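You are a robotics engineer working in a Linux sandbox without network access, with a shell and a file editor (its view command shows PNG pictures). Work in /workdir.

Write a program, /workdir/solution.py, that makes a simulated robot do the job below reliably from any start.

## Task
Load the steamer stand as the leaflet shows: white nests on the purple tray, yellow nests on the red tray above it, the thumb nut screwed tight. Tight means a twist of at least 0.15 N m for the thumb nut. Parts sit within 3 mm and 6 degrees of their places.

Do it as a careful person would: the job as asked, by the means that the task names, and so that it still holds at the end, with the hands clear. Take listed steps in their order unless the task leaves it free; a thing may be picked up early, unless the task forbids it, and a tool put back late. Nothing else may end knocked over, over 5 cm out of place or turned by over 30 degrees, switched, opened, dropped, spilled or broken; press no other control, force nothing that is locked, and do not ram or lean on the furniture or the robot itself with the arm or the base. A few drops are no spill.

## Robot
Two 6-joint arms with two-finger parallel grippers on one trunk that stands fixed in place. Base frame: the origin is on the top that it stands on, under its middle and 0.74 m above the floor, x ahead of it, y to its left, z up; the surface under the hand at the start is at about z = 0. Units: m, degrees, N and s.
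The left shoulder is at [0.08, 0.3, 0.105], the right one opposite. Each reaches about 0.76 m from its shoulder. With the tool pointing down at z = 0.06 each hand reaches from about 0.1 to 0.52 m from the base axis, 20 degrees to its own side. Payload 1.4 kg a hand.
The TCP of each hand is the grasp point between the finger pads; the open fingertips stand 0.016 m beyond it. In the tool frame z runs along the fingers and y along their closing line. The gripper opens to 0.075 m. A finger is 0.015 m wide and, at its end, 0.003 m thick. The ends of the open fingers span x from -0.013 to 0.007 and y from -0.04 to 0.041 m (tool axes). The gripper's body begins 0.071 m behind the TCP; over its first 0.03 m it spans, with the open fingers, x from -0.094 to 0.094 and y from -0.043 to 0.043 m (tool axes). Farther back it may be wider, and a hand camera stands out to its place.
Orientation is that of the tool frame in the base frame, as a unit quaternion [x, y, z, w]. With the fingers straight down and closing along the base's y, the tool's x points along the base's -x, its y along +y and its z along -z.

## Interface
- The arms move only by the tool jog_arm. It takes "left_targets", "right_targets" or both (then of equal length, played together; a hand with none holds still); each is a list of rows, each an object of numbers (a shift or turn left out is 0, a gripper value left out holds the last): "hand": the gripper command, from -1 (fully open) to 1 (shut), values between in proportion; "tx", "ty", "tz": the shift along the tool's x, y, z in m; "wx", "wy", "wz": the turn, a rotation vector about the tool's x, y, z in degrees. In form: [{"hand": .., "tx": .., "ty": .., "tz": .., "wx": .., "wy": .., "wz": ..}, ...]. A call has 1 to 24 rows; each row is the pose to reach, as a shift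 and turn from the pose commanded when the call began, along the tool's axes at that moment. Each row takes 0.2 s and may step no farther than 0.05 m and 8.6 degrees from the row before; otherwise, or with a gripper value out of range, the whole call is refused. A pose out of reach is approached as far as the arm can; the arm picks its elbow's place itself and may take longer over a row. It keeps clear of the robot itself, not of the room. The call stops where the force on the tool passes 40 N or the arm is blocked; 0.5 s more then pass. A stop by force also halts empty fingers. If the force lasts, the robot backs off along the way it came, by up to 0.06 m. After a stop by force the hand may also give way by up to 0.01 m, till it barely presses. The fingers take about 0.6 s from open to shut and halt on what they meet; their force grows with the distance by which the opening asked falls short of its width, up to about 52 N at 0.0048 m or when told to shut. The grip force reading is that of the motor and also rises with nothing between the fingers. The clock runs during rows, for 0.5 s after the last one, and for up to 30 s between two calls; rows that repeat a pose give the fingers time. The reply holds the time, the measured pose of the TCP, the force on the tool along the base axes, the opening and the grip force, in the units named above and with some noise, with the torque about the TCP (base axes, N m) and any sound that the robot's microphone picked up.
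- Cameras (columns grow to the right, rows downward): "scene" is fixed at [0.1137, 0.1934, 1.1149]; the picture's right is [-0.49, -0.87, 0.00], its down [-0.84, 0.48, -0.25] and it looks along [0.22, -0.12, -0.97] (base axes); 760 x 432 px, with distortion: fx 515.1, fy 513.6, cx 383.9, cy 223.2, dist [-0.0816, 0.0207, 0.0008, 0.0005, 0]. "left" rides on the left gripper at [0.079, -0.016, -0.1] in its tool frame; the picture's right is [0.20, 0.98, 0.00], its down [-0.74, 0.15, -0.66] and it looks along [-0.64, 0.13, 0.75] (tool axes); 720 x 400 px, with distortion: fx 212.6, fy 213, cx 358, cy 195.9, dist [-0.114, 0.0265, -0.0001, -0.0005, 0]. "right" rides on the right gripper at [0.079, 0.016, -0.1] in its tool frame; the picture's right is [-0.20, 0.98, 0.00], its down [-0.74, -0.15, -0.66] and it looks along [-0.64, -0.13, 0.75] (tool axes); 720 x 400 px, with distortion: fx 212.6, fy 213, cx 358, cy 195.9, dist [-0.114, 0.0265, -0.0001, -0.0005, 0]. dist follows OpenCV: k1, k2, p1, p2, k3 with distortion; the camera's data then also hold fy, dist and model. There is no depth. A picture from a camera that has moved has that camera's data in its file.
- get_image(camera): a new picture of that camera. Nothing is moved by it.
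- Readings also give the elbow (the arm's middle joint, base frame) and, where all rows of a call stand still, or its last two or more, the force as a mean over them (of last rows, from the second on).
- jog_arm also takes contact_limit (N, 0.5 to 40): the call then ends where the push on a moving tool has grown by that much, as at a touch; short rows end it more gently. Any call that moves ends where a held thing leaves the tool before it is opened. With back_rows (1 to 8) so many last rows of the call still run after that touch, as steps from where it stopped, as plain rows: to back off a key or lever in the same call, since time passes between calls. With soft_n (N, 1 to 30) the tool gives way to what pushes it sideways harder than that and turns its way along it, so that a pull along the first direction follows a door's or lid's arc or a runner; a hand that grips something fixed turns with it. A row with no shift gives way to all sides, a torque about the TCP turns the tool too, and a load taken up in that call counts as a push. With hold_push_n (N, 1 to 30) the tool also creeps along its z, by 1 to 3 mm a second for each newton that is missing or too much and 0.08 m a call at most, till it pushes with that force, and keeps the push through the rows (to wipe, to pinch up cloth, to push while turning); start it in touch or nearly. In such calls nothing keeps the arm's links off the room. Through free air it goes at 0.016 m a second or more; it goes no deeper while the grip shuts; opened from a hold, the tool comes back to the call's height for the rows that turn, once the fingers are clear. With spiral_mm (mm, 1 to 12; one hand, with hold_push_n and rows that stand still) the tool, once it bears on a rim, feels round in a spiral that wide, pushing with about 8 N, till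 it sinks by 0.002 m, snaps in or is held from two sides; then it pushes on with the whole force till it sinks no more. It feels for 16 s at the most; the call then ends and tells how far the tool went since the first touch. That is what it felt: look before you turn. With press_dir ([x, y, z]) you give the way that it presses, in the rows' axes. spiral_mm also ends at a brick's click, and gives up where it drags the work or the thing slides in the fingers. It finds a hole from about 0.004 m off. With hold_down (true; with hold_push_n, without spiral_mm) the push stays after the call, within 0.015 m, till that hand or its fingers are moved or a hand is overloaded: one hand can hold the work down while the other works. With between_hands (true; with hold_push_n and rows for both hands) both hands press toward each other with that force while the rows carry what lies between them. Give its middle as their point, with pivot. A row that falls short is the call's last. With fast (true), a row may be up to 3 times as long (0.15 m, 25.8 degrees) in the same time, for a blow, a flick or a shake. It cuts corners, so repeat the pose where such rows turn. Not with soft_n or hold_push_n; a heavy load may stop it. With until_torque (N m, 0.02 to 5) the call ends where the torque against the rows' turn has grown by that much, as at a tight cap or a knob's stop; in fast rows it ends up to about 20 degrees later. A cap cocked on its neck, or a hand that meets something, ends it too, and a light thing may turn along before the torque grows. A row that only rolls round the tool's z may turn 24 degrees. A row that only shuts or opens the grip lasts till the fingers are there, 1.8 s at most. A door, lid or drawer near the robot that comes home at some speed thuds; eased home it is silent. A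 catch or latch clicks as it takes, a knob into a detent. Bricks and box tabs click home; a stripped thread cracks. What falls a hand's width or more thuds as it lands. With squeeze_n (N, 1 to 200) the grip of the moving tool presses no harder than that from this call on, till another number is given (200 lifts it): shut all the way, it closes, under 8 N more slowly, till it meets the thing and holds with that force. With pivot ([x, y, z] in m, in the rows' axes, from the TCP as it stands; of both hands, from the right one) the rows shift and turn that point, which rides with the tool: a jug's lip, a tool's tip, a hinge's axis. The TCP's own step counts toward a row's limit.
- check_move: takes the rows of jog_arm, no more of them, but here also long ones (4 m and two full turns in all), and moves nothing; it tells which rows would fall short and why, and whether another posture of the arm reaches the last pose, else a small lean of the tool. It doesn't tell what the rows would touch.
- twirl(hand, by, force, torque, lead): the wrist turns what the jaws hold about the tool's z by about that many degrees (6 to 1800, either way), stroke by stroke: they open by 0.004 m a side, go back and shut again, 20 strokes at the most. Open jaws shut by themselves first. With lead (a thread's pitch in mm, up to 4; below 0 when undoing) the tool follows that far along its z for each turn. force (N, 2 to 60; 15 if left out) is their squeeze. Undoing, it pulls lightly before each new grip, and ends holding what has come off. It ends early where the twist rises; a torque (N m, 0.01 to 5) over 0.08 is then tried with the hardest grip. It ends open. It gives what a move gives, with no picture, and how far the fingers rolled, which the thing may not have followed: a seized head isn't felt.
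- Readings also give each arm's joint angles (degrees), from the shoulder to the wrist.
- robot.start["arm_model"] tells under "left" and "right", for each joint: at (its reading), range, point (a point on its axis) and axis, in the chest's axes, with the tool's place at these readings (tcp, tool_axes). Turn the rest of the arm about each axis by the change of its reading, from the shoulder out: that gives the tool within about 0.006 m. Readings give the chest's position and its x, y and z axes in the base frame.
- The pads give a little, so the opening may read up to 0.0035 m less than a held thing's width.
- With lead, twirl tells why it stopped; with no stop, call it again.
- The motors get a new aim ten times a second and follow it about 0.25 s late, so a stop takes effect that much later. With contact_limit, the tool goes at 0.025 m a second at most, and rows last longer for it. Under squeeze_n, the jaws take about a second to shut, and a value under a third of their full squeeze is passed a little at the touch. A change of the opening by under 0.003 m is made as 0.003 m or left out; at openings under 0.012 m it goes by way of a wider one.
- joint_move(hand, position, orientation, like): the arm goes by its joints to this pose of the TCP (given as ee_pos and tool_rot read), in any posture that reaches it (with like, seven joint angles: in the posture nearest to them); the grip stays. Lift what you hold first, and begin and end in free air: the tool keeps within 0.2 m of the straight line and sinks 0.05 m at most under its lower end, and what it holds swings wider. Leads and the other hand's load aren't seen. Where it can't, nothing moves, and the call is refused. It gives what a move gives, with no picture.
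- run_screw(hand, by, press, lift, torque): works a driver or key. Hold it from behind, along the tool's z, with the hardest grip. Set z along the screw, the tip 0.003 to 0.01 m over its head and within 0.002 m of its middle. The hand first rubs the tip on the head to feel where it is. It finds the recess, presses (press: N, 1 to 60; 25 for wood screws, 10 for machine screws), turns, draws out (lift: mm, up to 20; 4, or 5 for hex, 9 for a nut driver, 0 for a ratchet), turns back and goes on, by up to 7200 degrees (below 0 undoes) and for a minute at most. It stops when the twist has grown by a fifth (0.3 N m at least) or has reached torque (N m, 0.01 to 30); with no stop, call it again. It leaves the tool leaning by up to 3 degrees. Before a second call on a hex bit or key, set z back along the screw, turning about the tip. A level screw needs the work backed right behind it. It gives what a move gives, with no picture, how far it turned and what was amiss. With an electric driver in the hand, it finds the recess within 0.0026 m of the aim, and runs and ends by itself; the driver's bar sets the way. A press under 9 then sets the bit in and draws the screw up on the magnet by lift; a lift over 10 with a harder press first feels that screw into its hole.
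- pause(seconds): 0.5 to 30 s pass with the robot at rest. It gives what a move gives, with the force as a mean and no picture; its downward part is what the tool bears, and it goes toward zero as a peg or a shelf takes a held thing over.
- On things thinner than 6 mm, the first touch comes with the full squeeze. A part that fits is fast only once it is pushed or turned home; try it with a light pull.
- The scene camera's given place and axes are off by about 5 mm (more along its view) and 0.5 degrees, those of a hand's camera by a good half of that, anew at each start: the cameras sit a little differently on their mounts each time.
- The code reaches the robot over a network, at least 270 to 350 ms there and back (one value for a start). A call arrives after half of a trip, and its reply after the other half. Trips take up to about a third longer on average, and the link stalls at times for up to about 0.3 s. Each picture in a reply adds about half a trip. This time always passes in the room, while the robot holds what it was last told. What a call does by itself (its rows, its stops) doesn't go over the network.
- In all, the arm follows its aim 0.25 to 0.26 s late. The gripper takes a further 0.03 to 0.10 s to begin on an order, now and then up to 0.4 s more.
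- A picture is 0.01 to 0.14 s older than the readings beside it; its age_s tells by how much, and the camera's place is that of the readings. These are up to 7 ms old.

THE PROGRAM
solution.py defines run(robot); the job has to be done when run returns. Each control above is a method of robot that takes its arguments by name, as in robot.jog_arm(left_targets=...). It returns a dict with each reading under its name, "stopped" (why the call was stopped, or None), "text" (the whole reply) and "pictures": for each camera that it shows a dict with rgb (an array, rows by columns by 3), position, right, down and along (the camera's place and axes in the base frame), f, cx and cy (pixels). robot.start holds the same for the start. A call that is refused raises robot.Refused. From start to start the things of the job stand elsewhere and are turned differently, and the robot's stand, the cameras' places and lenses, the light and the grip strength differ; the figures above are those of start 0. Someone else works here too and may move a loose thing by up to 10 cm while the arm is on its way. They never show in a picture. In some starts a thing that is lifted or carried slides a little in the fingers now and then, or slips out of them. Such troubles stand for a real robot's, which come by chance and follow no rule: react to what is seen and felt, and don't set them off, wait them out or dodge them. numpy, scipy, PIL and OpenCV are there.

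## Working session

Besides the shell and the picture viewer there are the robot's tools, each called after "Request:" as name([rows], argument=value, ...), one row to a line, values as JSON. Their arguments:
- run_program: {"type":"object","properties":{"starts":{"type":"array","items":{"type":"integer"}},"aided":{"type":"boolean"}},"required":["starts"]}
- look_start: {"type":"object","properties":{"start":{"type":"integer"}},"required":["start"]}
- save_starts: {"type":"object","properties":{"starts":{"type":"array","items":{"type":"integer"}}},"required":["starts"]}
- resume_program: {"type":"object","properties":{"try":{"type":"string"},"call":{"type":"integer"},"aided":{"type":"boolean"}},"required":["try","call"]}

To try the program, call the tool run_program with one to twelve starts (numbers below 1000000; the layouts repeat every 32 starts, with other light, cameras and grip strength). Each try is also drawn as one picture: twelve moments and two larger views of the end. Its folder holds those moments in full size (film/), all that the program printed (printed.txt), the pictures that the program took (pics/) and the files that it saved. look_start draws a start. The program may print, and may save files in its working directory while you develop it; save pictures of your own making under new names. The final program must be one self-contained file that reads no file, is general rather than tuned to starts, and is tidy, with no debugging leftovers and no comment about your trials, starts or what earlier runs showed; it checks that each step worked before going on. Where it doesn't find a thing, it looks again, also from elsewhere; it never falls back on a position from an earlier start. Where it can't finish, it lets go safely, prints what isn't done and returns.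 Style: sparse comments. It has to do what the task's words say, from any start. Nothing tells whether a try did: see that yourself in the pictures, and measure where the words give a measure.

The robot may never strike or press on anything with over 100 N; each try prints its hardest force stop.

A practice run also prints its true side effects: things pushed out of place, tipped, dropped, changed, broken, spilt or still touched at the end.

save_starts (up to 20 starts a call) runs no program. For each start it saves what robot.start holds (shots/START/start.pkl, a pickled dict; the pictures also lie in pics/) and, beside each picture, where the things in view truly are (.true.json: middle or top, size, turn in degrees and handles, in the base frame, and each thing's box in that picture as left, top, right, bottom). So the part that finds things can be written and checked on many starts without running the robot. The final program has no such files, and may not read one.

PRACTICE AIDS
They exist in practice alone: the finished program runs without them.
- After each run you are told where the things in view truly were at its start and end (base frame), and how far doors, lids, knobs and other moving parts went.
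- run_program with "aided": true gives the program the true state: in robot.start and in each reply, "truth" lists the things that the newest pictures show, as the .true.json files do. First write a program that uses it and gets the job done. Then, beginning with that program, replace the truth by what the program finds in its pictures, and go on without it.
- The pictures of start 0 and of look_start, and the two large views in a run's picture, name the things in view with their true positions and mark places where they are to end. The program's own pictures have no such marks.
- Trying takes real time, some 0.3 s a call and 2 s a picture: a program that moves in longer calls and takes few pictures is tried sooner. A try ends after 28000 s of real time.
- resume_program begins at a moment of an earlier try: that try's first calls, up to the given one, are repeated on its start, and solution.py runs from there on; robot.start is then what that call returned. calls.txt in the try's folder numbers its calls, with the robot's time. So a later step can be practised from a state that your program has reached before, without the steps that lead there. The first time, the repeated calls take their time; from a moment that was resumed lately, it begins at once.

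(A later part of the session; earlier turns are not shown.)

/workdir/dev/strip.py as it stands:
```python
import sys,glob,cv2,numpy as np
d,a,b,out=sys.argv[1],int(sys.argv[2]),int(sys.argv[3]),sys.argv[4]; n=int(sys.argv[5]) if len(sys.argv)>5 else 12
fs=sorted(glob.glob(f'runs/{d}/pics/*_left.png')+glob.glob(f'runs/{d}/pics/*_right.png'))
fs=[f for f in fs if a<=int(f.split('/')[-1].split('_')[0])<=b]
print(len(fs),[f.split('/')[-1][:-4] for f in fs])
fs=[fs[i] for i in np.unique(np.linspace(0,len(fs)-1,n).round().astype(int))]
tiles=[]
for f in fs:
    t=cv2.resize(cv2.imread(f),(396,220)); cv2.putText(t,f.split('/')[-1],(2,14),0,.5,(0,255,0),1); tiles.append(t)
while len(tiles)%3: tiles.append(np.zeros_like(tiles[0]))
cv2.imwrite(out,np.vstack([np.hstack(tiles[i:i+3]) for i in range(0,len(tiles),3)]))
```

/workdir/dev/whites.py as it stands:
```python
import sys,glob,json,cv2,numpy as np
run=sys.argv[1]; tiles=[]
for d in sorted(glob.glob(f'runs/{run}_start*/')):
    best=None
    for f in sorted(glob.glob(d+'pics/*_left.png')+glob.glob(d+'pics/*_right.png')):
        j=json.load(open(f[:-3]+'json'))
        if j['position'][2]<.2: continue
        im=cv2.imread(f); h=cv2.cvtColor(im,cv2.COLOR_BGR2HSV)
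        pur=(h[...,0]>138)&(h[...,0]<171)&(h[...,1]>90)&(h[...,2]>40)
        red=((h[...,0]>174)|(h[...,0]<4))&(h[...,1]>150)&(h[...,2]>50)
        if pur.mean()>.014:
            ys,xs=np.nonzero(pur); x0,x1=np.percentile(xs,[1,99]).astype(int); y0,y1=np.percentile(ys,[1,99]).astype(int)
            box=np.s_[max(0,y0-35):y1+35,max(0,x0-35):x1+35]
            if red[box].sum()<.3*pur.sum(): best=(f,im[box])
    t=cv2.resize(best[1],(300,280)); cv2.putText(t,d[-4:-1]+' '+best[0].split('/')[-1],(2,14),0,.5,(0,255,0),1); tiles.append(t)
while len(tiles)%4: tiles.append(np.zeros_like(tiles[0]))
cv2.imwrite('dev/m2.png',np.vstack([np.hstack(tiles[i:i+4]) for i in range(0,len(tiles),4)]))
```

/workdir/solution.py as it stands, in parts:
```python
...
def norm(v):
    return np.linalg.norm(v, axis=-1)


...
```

```bash
cd /workdir && cat > dev/end055.py <<'EOF'
import numpy as np
R={
543:((.285,.183,94),(.285,.183,.057,-86),(.285,.183,.107,-86),[],[(.343,.187),(.282,.24),(.289,.126),(.228,.18)],(.285,.183,.144)),
544:((.321,.129,-85),(.321,.128,.057,-175),(.321,.128,.107,95),[],[(.379,.134),(.264,.123),(.326,.071),(.316,.186)],(.321,.129,.144)),
545:((.317,.025,3),(.318,.026,.057,-177),(.317,.026,.107,4),[],[(.314,.085),(.259,.021),(.321,-.031),(.376,.03)],(.317,.025,.144)),
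546:((.179,-.017,-54),(.179,-.017,.057,-55),(.179,-.017,.107,-54),[],[(.133,-.051),(.226,.019),(.214,-.063),(.146,.03)],(.179,-.017,.144)),
547:((.345,.07,-90),(.345,.07,.057,-89),(.345,.07,.107,180),[],[(.404,.07),(.345,.013),(.346,.129),(.287,.072)],(.345,.07,.144)),
548:((.361,.082,138),(.361,.083,.057,-42),(.361,.083,.107,48),[],[(.401,.126),(.404,.045),(.319,.122),(.323,.041)],(.361,.082,.144)),
549:((.34,-.251,-81),(.341,-.251,.057,-171),(.34,-.251,.107,-171),[(.398,-.242),(.349,-.308),(.332,-.194),(.284,-.259)],[(.284,-.26),(.349,-.308),(.331,-.195),(.398,-.241)],(.34,-.251,.144)),
550:((.351,-.212,-89),(.351,-.212,.057,2),(.351,-.212,.107,2),[(.354,-.269),(.41,-.21),(.293,-.213),(.35,-.153)],[(.35,-.155),(.354,-.27),(.41,-.21),(.294,-.214)],(.351,-.212,.144)),
551:((.345,.135,-91),(.345,.134,.057,-91),(.346,.135,.107,179),[],[(.347,.192),(.404,.133),(.344,.077),(.288,.136)],(.345,.135,.144)),
552:((.319,-.144,-89),(.319,-.144,.057,1),(.319,-.144,.107,-179),[(.377,-.144),(.317,-.087),(.318,-.201),(.26,-.145)],[(.317,-.087),(.376,-.143),(.26,-.145),(.318,-.202)],(.319,-.144,.144)),
553:((.357,-.117,-96),(.358,-.117,.057,-97),(.357,-.117,.107,-96),[(.365,-.06),(.415,-.124),(.299,-.11),(.351,-.175)],[(.299,-.111),(.364,-.06),(.415,-.123),(.351,-.174)],(.357,-.117,.144)),
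554:((.337,-.213,-73),(.338,-.213,.057,16),(.338,-.213,.107,-164),[(.354,-.269),(.393,-.196),(.283,-.229),(.322,-.157)],[(.283,-.228),(.394,-.196),(.354,-.269),(.321,-.157)],(.337,-.213,.144)),
}
def off(tray,nests):
    a=np.radians(tray[3]+90*np.arange(4)); p=np.array(tray[:2])+.058*np.c_[np.cos(a),np.sin(a)]
    return [round(float(1000*np.linalg.norm(p-n,axis=1).min()),1) for n in np.array(nests).reshape(-1,2)]
for k,(s,p,r,w,y,n) in R.items():
    w9=lambda a:(a+45)%90-45
    print(k,'trays mm',[round(float(1000*np.hypot(t[0]-s[0],t[1]-s[1])),1) for t in (p,r,n)],'deg',w9(p[3]-s[2]),w9(r[3]-s[2]),'white',*off(p,w),'| yellow',*off(r,y))
EOF
python dev/end055.py; python dev/whites.py 055
```

```text
543 trays mm [0.0, 0.0, 0.0] deg 0 0 white | yellow 0.1 1.4 0.9 1.4
544 trays mm [1.0, 1.0, 0.0] deg 0 0 white | yellow 1.0 0.8 0.8 0.2
545 trays mm [1.4, 1.0, 0.0] deg 0 1 white | yellow 1.5 1.0 0.9 1.1
546 trays mm [0.0, 0.0, 0.0] deg -1 0 white | yellow 0.9 1.9 1.3 1.1
547 trays mm [0.0, 0.0, 0.0] deg 1 0 white | yellow 1.0 1.0 1.4 2.0
548 trays mm [1.0, 1.0, 0.0] deg 0 0 white | yellow 1.2 0.8 1.1 1.4
549 trays mm [1.0, 0.0, 0.0] deg 0 0 white 0.3 1.1 0.3 1.1 | yellow 1.3 0.3 1.3 1.2
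550 trays mm [0.0, 0.0, 0.0] deg 1 1 white 1.4 1.0 1.0 1.5 | yellow 1.4 1.0 1.0 1.0
551 trays mm [1.0, 1.0, 0.0] deg 0 0 white | yellow 1.0 1.0 1.0 0.0
552 trays mm [0.0, 0.0, 0.0] deg 0 0 white 1.0 1.4 2.2 1.0 | yellow 1.4 1.0 1.0 2.0
553 trays mm [1.0, 0.0, 0.0] deg -1 0 white 0.6 0.6 1.4 0.4 | yellow 0.3 1.2 0.3 0.7
554 trays mm [1.0, 1.0, 0.0] deg -1 -1 white 0.2 1.3 0.8 0.2 | yellow 1.2 1.0 0.2 1.0
```

View /workdir/dev/m2.png

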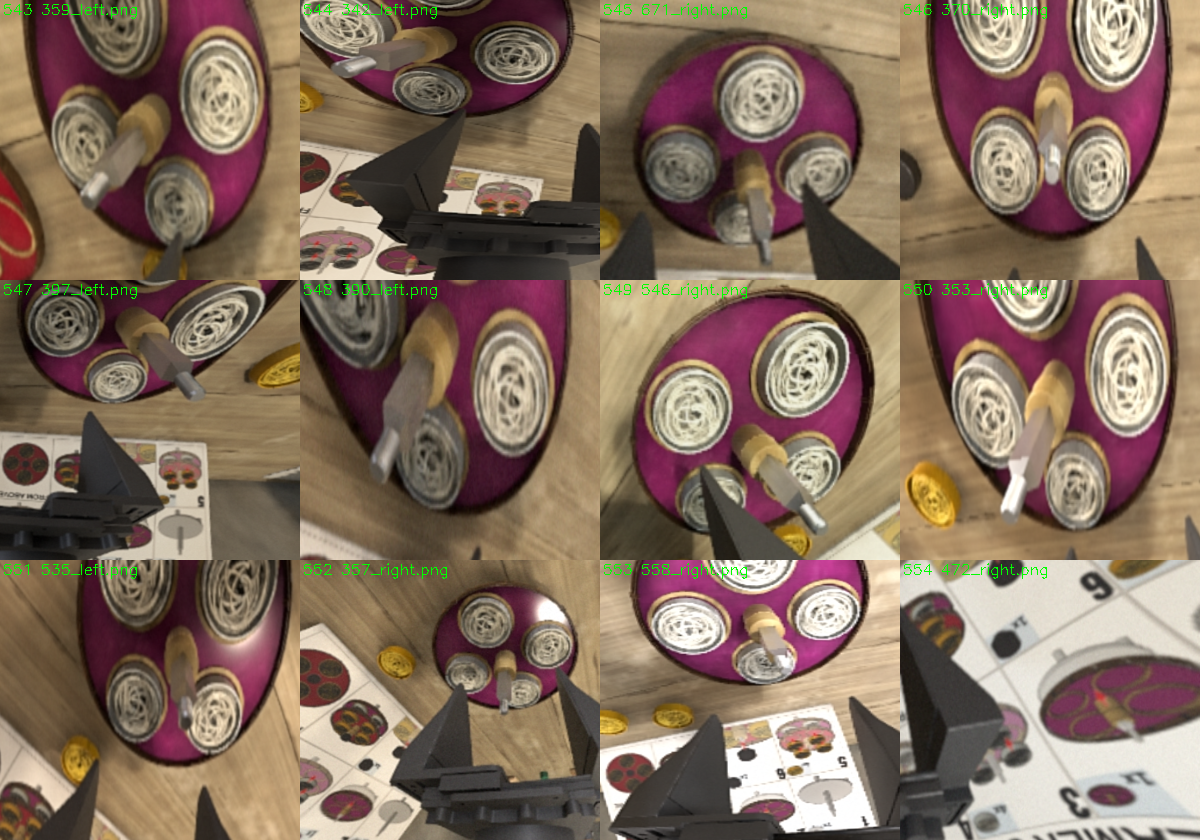

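```bash
cd /workdir && python - <<'EOF'
import glob,cv2,numpy as np
tiles=[]
for s,last in ((544,342),(547,397),(548,390)):
    fs=sorted(f for f in glob.glob(f'runs/055_start{s}/pics/*.png') if int(f.split('/')[-1][:3])<=last)[-3:]
    for f in fs:
        t=cv2.resize(cv2.imread(f),(504,280)); cv2.putText(t,f'{s} '+f.split('/')[-1],(2,14),0,.5,(0,255,0),1); tiles.append(t)
cv2.imwrite('dev/m2.png',np.vstack([np.hstack(tiles[i:i+3]) for i in range(0,9,3)]))
EOF
python dev/strip.py 055_start545 340 440 dev/m1.png 21; grep -l "not seen in the hand" runs/0[345]*/printed.txt | xargs grep -c "not seen in the hand"; grep -h "not seen" runs/0[345]*/printed.txt | sort | uniq -c
```

```text
32 ['340_left', '343_left', '346_left', '352_right', '355_right', '358_right', '362_right', '365_right', '368_right', '372_right', '374_right', '376_right', '378_right', '380_right', '382_right', '384_right', '389_right', '395_left', '398_left', '401_left', '407_right', '410_right', '412_right', '414_right', '417_right', '422_left', '423_right', '428_right', '430_right', '432_right', '438_right', '440_right']
runs/036_start436/printed.txt:1
runs/048_start500/printed.txt:1
runs/049_start531/printed.txt:1
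runs/055_start545/printed.txt:1
      4 the purple tray is not seen in the hand
```

View /workdir/dev/m2.png

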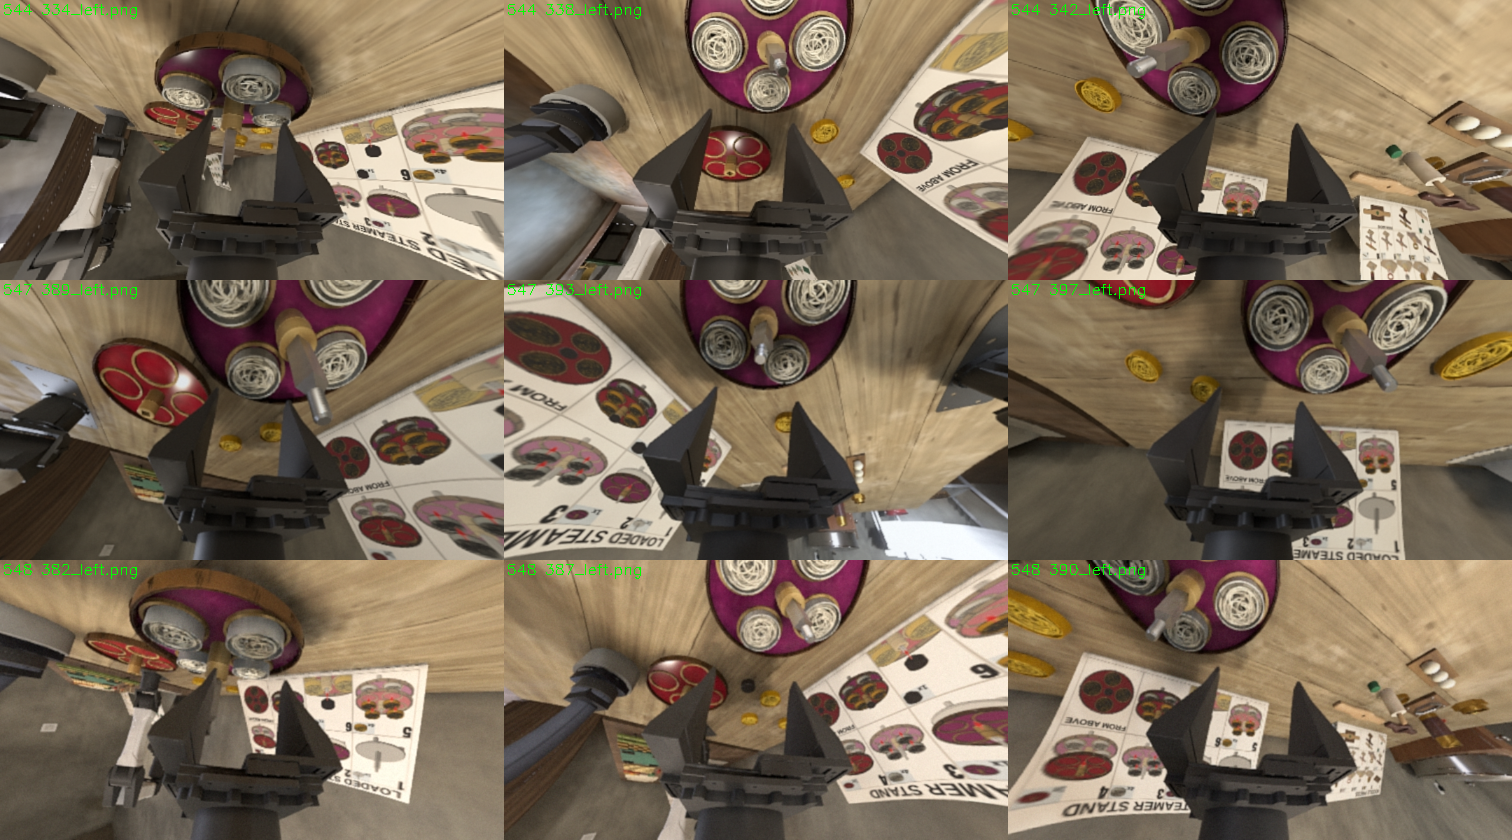

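View /workdir/dev/m1.png

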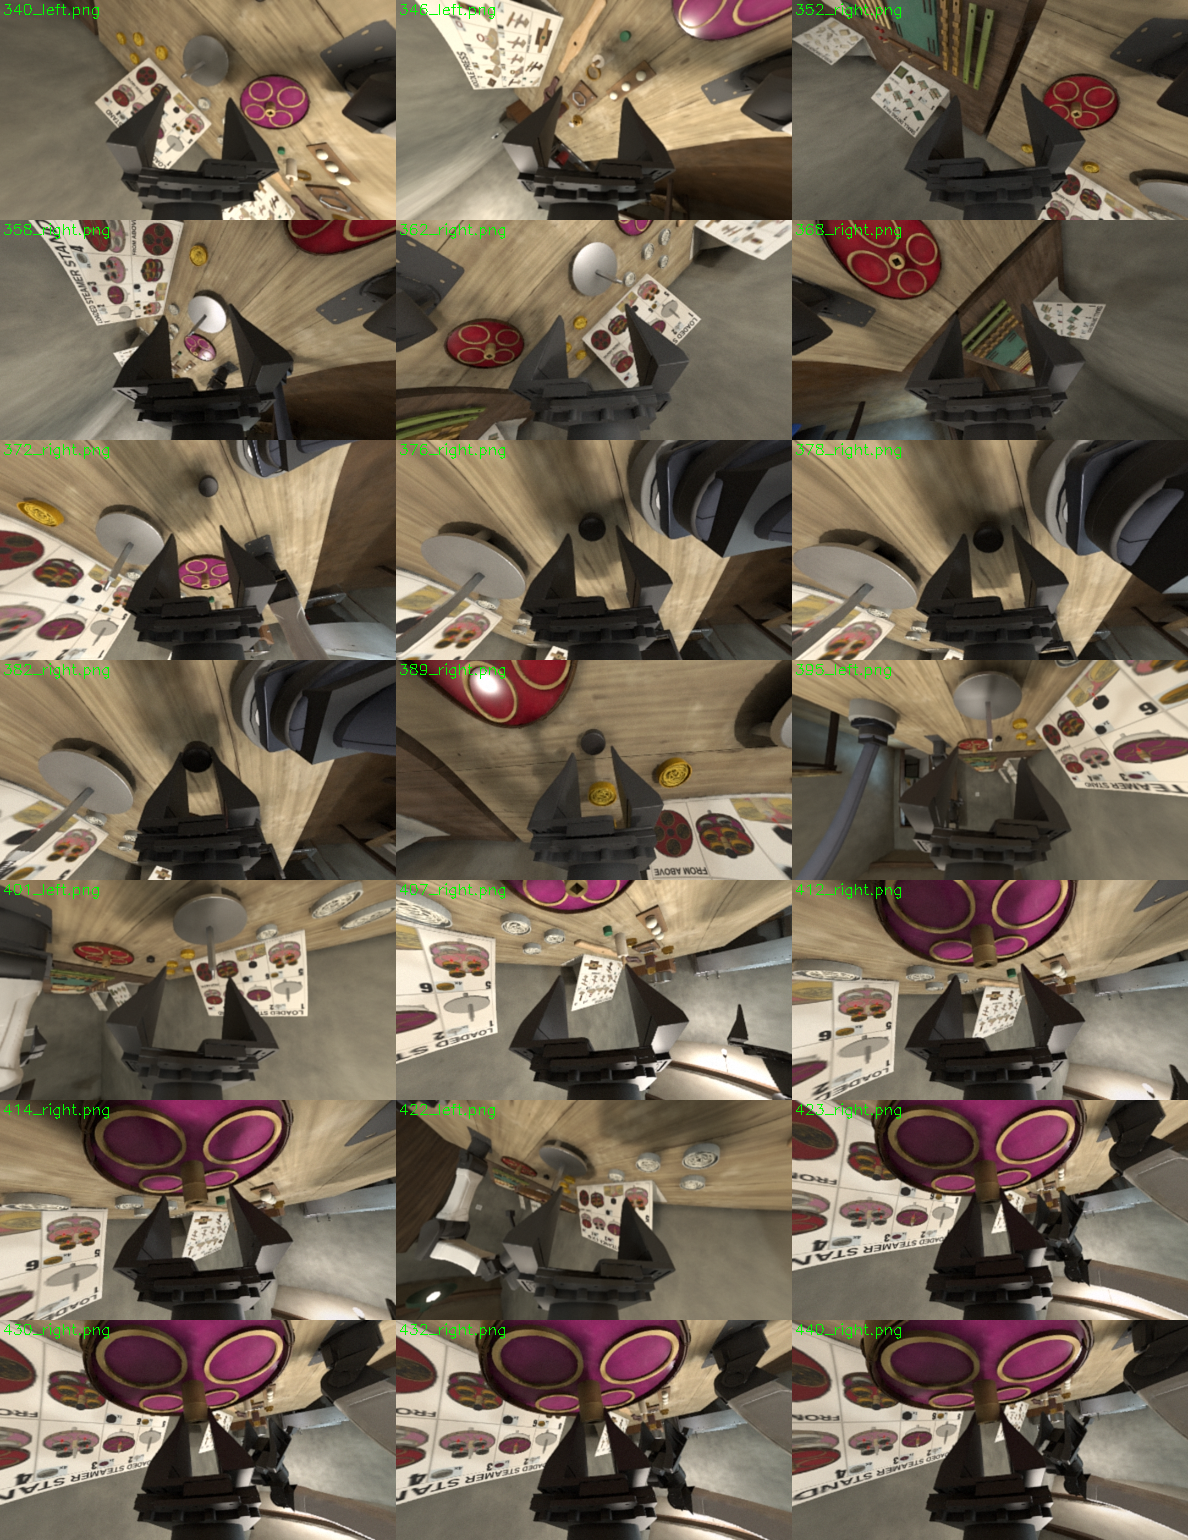

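```bash
cd /workdir && python dev/strip.py 055_start545 428 480 dev/m1.png 18; grep -n "not seen in the hand" -B28 runs/036_start436/notes.txt | cut -c1-170 | grep -v "stops so far"
```

```text
15 ['428_right', '430_right', '432_right', '438_right', '440_right', '442_right', '444_right', '446_right', '450_right', '455_right', '464_left', '467_left', '470_left', '474_left', '477_left']
469- 790.1 #360 measured left purple off 0.5 from 0.15 mark 1 TRUE [0.287, 0.317, 0.025] err [ 2.65 -5.37  0.23] yaw 90/-1 tilt 0
470- 790.1 #360    settle [ 0.04  0.61  0.45  0.14  0.11 -0.08]
471- 793.7 #361 gripped purple width 25.9 26.1
472- 796.0 #363 hold purple [200] 272 [ 0.25 -0.69  0.49] [-0.07 -0.1  -0.05]
473- 796.0 #363    held TRUE [0.287, 0.316, 0.06] err [ 2.51 -6.05  0.16] yaw 90/-2 tilt 0 lean 0.4 pad [-0.73  0.32 41.31]
474- 796.0 #363 travel left 61 gap 17.8
475- 801.7 #364 travel right 137 gap 16.9
476- 812.8 #368 match right stand 74 85 [ 1.55 -0.76 -0.04] [-0.27 -0.48  0.  ] True
477- 812.8 #368 measured right stand off 1.7 from 0.29 mark 5 TRUE [0.326, 0.059, 0.074] err [-3.16 -5.81 -0.46] yaw -85/-0 tilt 0
478- 812.8 #369 hold purple [155] 211 [-0.07 -0.24 -0.04] [-0.09  0.07  0.04]
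479- 812.8 #369    held TRUE [0.326, 0.06, 0.182] err [-3.65 -5.32  0.35] yaw 11/-80 tilt 1 lean 0.5 pad [-0.64  0.43 41.31]
480- 815.6 #370    settle [ 1.08 -2.15  0.   -0.14 -0.07  0.03]
481- 817.3 #371    settle [ 2.18 -0.94  0.   -0.   -0.18 -0.13]
482- 818.9 #372    settle [ 2.26 -0.21  0.   -0.09 -0.11  0.02]
483- 820.5 #373    settle [-0.25  0.28  0.   -0.16  0.12  0.31]
484- 823.0 #375 hold purple [163] 222 [-0.02 -0.    0.01] [-0.03 -0.05 -0.07]
485- 823.0 #375    held TRUE [0.328, 0.058, 0.162] err [-2.94 -6.03  0.78] yaw 10/-81 tilt 2 lean 1.5 pad [-0.59  0.41 41.31]
486- 823.0 #375 on stud [ 1.89 -0.71 -8.76] [-1.0, 0.4, -1.9]
487- 826.2 #377 hold purple [162] 219 [-1.15 -0.82  0.12] [-0.88  1.33 -0.16]
488- 826.2 #377    held TRUE [0.329, 0.057, 0.153] err [-3.96 -5.55 -0.13] yaw 11/-80 tilt 1 lean 1.1 pad [-0.4   0.59 41.2 ]
489- 826.2 #377 down 0.113 0 [ 2.4   2.24 15.84  0.85 -0.72 -0.15] [-2.1, 2.1, 3.3] TRUE [0.326, 0.059, 0.074] err [-3.16 -5.81 -0.46] yaw -85/-0 tilt 0
490- 829.0 #379 hold purple [150] 214 [-3.53 -2.09  0.3 ] [-2.61  4.36 -0.22]
491- 829.0 #379    held TRUE [0.329, 0.057, 0.152] err [-3.62 -6.3  -0.09] yaw 15/-77 tilt 2 lean 2.2 pad [ 0.01  0.81 41.1 ]
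492- 829.0 #379 down 0.113 4 [ 2.07  1.58 14.89 -1.07  1.92  3.59] [-1.2, 0.9, 3.1] TRUE [0.326, 0.059, 0.074] err [-3.16 -5.81 -0.46] yaw -85/-0 tilt 0
493- 832.7 #381 hold purple [142] 215 [-2.94 -1.6   0.27] [-1.75  3.19 -0.06]
494- 832.7 #381    held TRUE [0.328, 0.057, 0.15] err [-3.64 -5.74  0.75] yaw 7/-84 tilt 1 lean 1.4 pad [ 0.66  1.16 40.99]
495- 832.7 #381 down 0.113 -4 [ 1.61  1.1  13.71 -0.19  1.27 -4.19] [-0.6, 1.5, 2.4] TRUE [0.326, 0.059, 0.074] err [-3.16 -5.81 -0.46] yaw -85/-0 tilt 0
496- 837.5 #383 hold purple [65] 192 [-1.14 -1.47 -0.46] [-2.17  3.55  0.89]
497: 837.5 #383 TROUBLE the purple tray is not seen in the hand ['               ~~~~~~~~^^^^^^^^^^^^^^^^^^^^^^^^^^', '    self.check_hold(arm, self.look(arm))', '  File 
```

View /workdir/dev/m1.png

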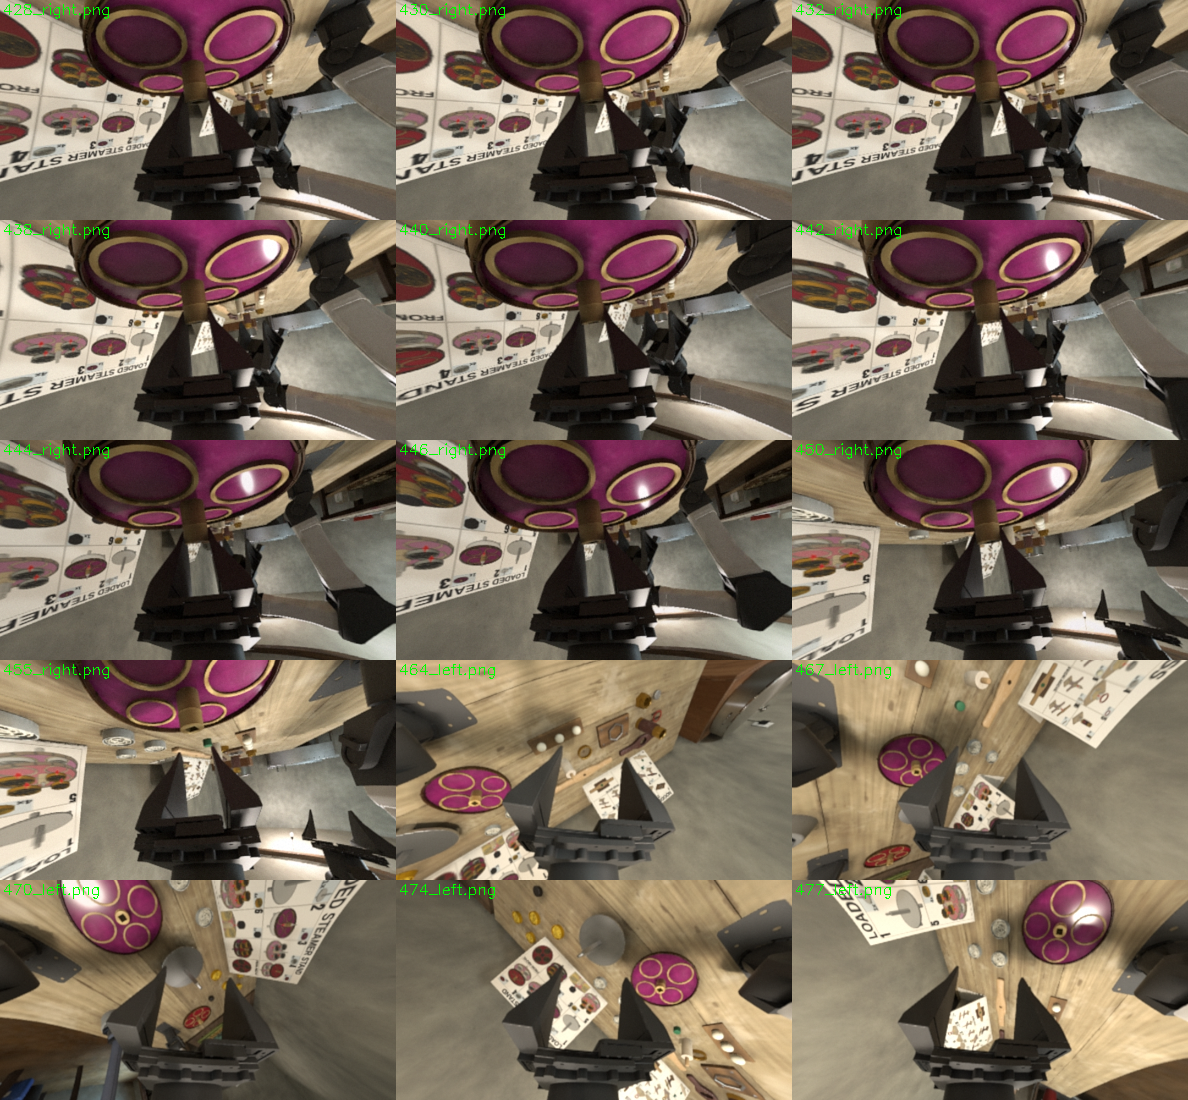

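```bash
cd /workdir && cmp solution.py dev/solution_055.py && cmp solution.py runs/055_start546/solution.py && echo same; head -22 solution.py; grep -n "^\s*#" solution.py | grep -v -- "-----" ; grep -n -i "start [0-9]\|trial\|earlier run\|debug\|open(\|pickle\|import " solution.py; python - <<'EOF'
import glob,json
calls=[l.split() for l in open('runs/055_start546/calls.txt')]
print([c for c in calls if c[3]=='pause'])
g=[c for c in calls if c[3]=='get_image']
fs=sorted(f for f in glob.glob('runs/055_start546/pics/*.png') if not f.split('/')[-1].startswith('000'))
p=[int(c[0]) for c in calls if c[3]=='pause']
print([(c[0],f.split('/')[-1]) for c,f in zip(g,fs) if p and p[0]-12<int(c[0])<p[0]+80])
EOF
```

```text
same
"""Load the steamer stand: purple tray, white nests, red tray, yellow nests, thumb nut.

The arms' readings are only roughly true, so the program keeps a model of their errors and
fits it, together with the places of the parts, to everything that the cameras measure.
"""
import itertools

import cv2
import numpy as np
from scipy.optimize import linear_sum_assignment
from scipy.spatial.transform import Rotation

DEG = np.pi / 180
UP = np.array([0., 0., 1.])

# Sizes of the parts, in m. Each part's frame lies in the middle of its underside.
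TRAY_R, TRAY_H, RIM_Z, FLOOR_R, FLOOR_Z, HUB_R = .098, .05, .0135, .094, .005, .0135
POCKET_AT, RING_IN, RING_OUT, RING_Z = .058, .029, .0338, .0088
DISC_R, DISC_Z, POST_HALF, POST_Z, STUD_R, STUD_Z = .08, .032, .006, .1245, .004, .148
NEST_R, NEST_H = .028, .018
NUT_R, NUT_H, THREAD_Z = .017, .024, .139
STEM_R, STEM_H = .009, .007
16:# Sizes of the parts, in m. Each part's frame lies in the middle of its underside.
26:# The rims (radius, height) of the small parts, and the leans in degrees at which these may come to rest after a fall.
52:# A computation that runs out of data counts as a failed step, too.
169:# Spread of an arm's errors: joint offsets, sag of four joints, base pose, camera mount.
171:# How far friction makes each joint trail its aim, more per kg m that it bears, and how far a tray weighs it down.
560:# A colour mix in which each kind is brighter than its surround, and how far inside (px) its edge then shows.
561:# The nut may be brighter or darker: it has two mixes, in which any step counts.
967:        # What runs off the map is taken to go on, at half weight.
1038:        # The arm refuses to come near itself going by its readings, and must not truly touch itself either.
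1139:# Bearings and rolls of the raised hand at which its camera sees all of its side of the table.
1455:# Height of the pads on each kind of part, its width there, the squeeze (N) and the opening to take it.
1531:            # A hand that is tilted far sees its nest edge-on.
1657:# How far a small part and a tray are expected to shift and turn in the fingers; LEVEL keeps the height.
1732:            # Seen from above, a nest's height is doubtful, and it cannot have slid upward.
1753:        # Seen edge-on, a part does not show how far away it is.
1780:            # The fingers have shifted the part a little, and only now is its height known.
1785:            # Lifted from under the stand's disc, it would tip the stand.
2032:        # From the hand's camera, the held nut looks about a millimetre nearer than it is.
2222:                # Squared up twice and still not as it was: the whole stand has been turned.
6:import itertools
8:import cv2
9:import numpy as np
10:from scipy.optimize import linear_sum_assignment
11:from scipy.spatial.transform import Rotation
782:    def trial(lean, yaw):
793:    trials = [trial(lean, yaw * DEG) for lean in (0, *RESTS[kind]) for yaw in range(0, 360, 20 if lean % 180 else 360)]
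794:    return max(trials, key=lambda trial: trial[0])[1:]
[['432', '882.0', 's', 'pause']]
[('421', '472_right.png'), ('423', '475_right.png'), ('425', '477_right.png'), ('427', '479_right.png'), ('430', '482_right.png'), ('439', '491_left.png'), ('442', '494_left.png'), ('445', '497_left.png'), ('449', '502_left.png'), ('452', '505_left.png'), ('455', '508_left.png'), ('460', '513_right.png'), ('463', '516_right.png'), ('466', '519_right.png'), ('470', '523_right.png'), ('473', '527_right.png'), ('476', '530_right.png'), ('479', '533_right.png'), ('482', '536_right.png'), ('485', '539_right.png'), ('486', '540_right.png'), ('488', '542_right.png'), ('490', '544_right.png'), ('492', '546_right.png'), ('494', '548_right.png'), ('496', '550_right.png'), ('498', '553_right.png'), ('500', '555_right.png'), ('502', '557_right.png'), ('508', '563_right.png'), ('510', '565_right.png')]
```

```bash
cd /workdir && python dev/strip.py 055_start546 477 565 dev/m1.png 12
```

```text
29 ['477_right', '479_right', '482_right', '491_left', '494_left', '497_left', '502_left', '505_left', '508_left', '513_right', '516_right', '519_right', '523_right', '527_right', '530_right', '533_right', '536_right', '539_right', '540_right', '542_right', '544_right', '546_right', '548_right', '550_right', '553_right', '555_right', '557_right', '563_right', '565_right']
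```

View /workdir/dev/m1.png

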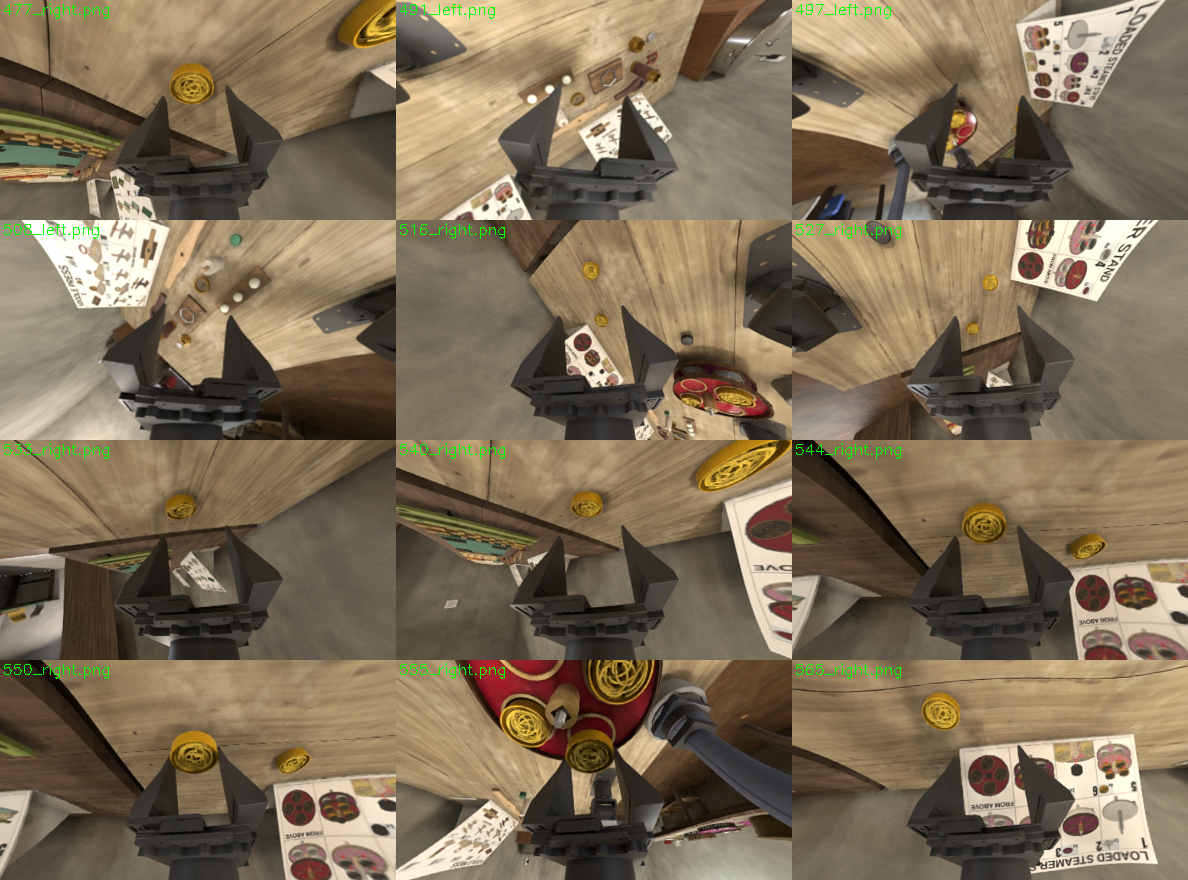

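```bash
cd /workdir && cmp solution.py dev/solution_055.py && echo "identical to last tried build" && python3 -m py_compile solution.py && echo compiles && wc -l solution.py && grep -nE "open\(|pickle|truth|imwrite|\.save\(" solution.py | head
```

```text
identical to last tried build
compiles
2317 solution.py
```

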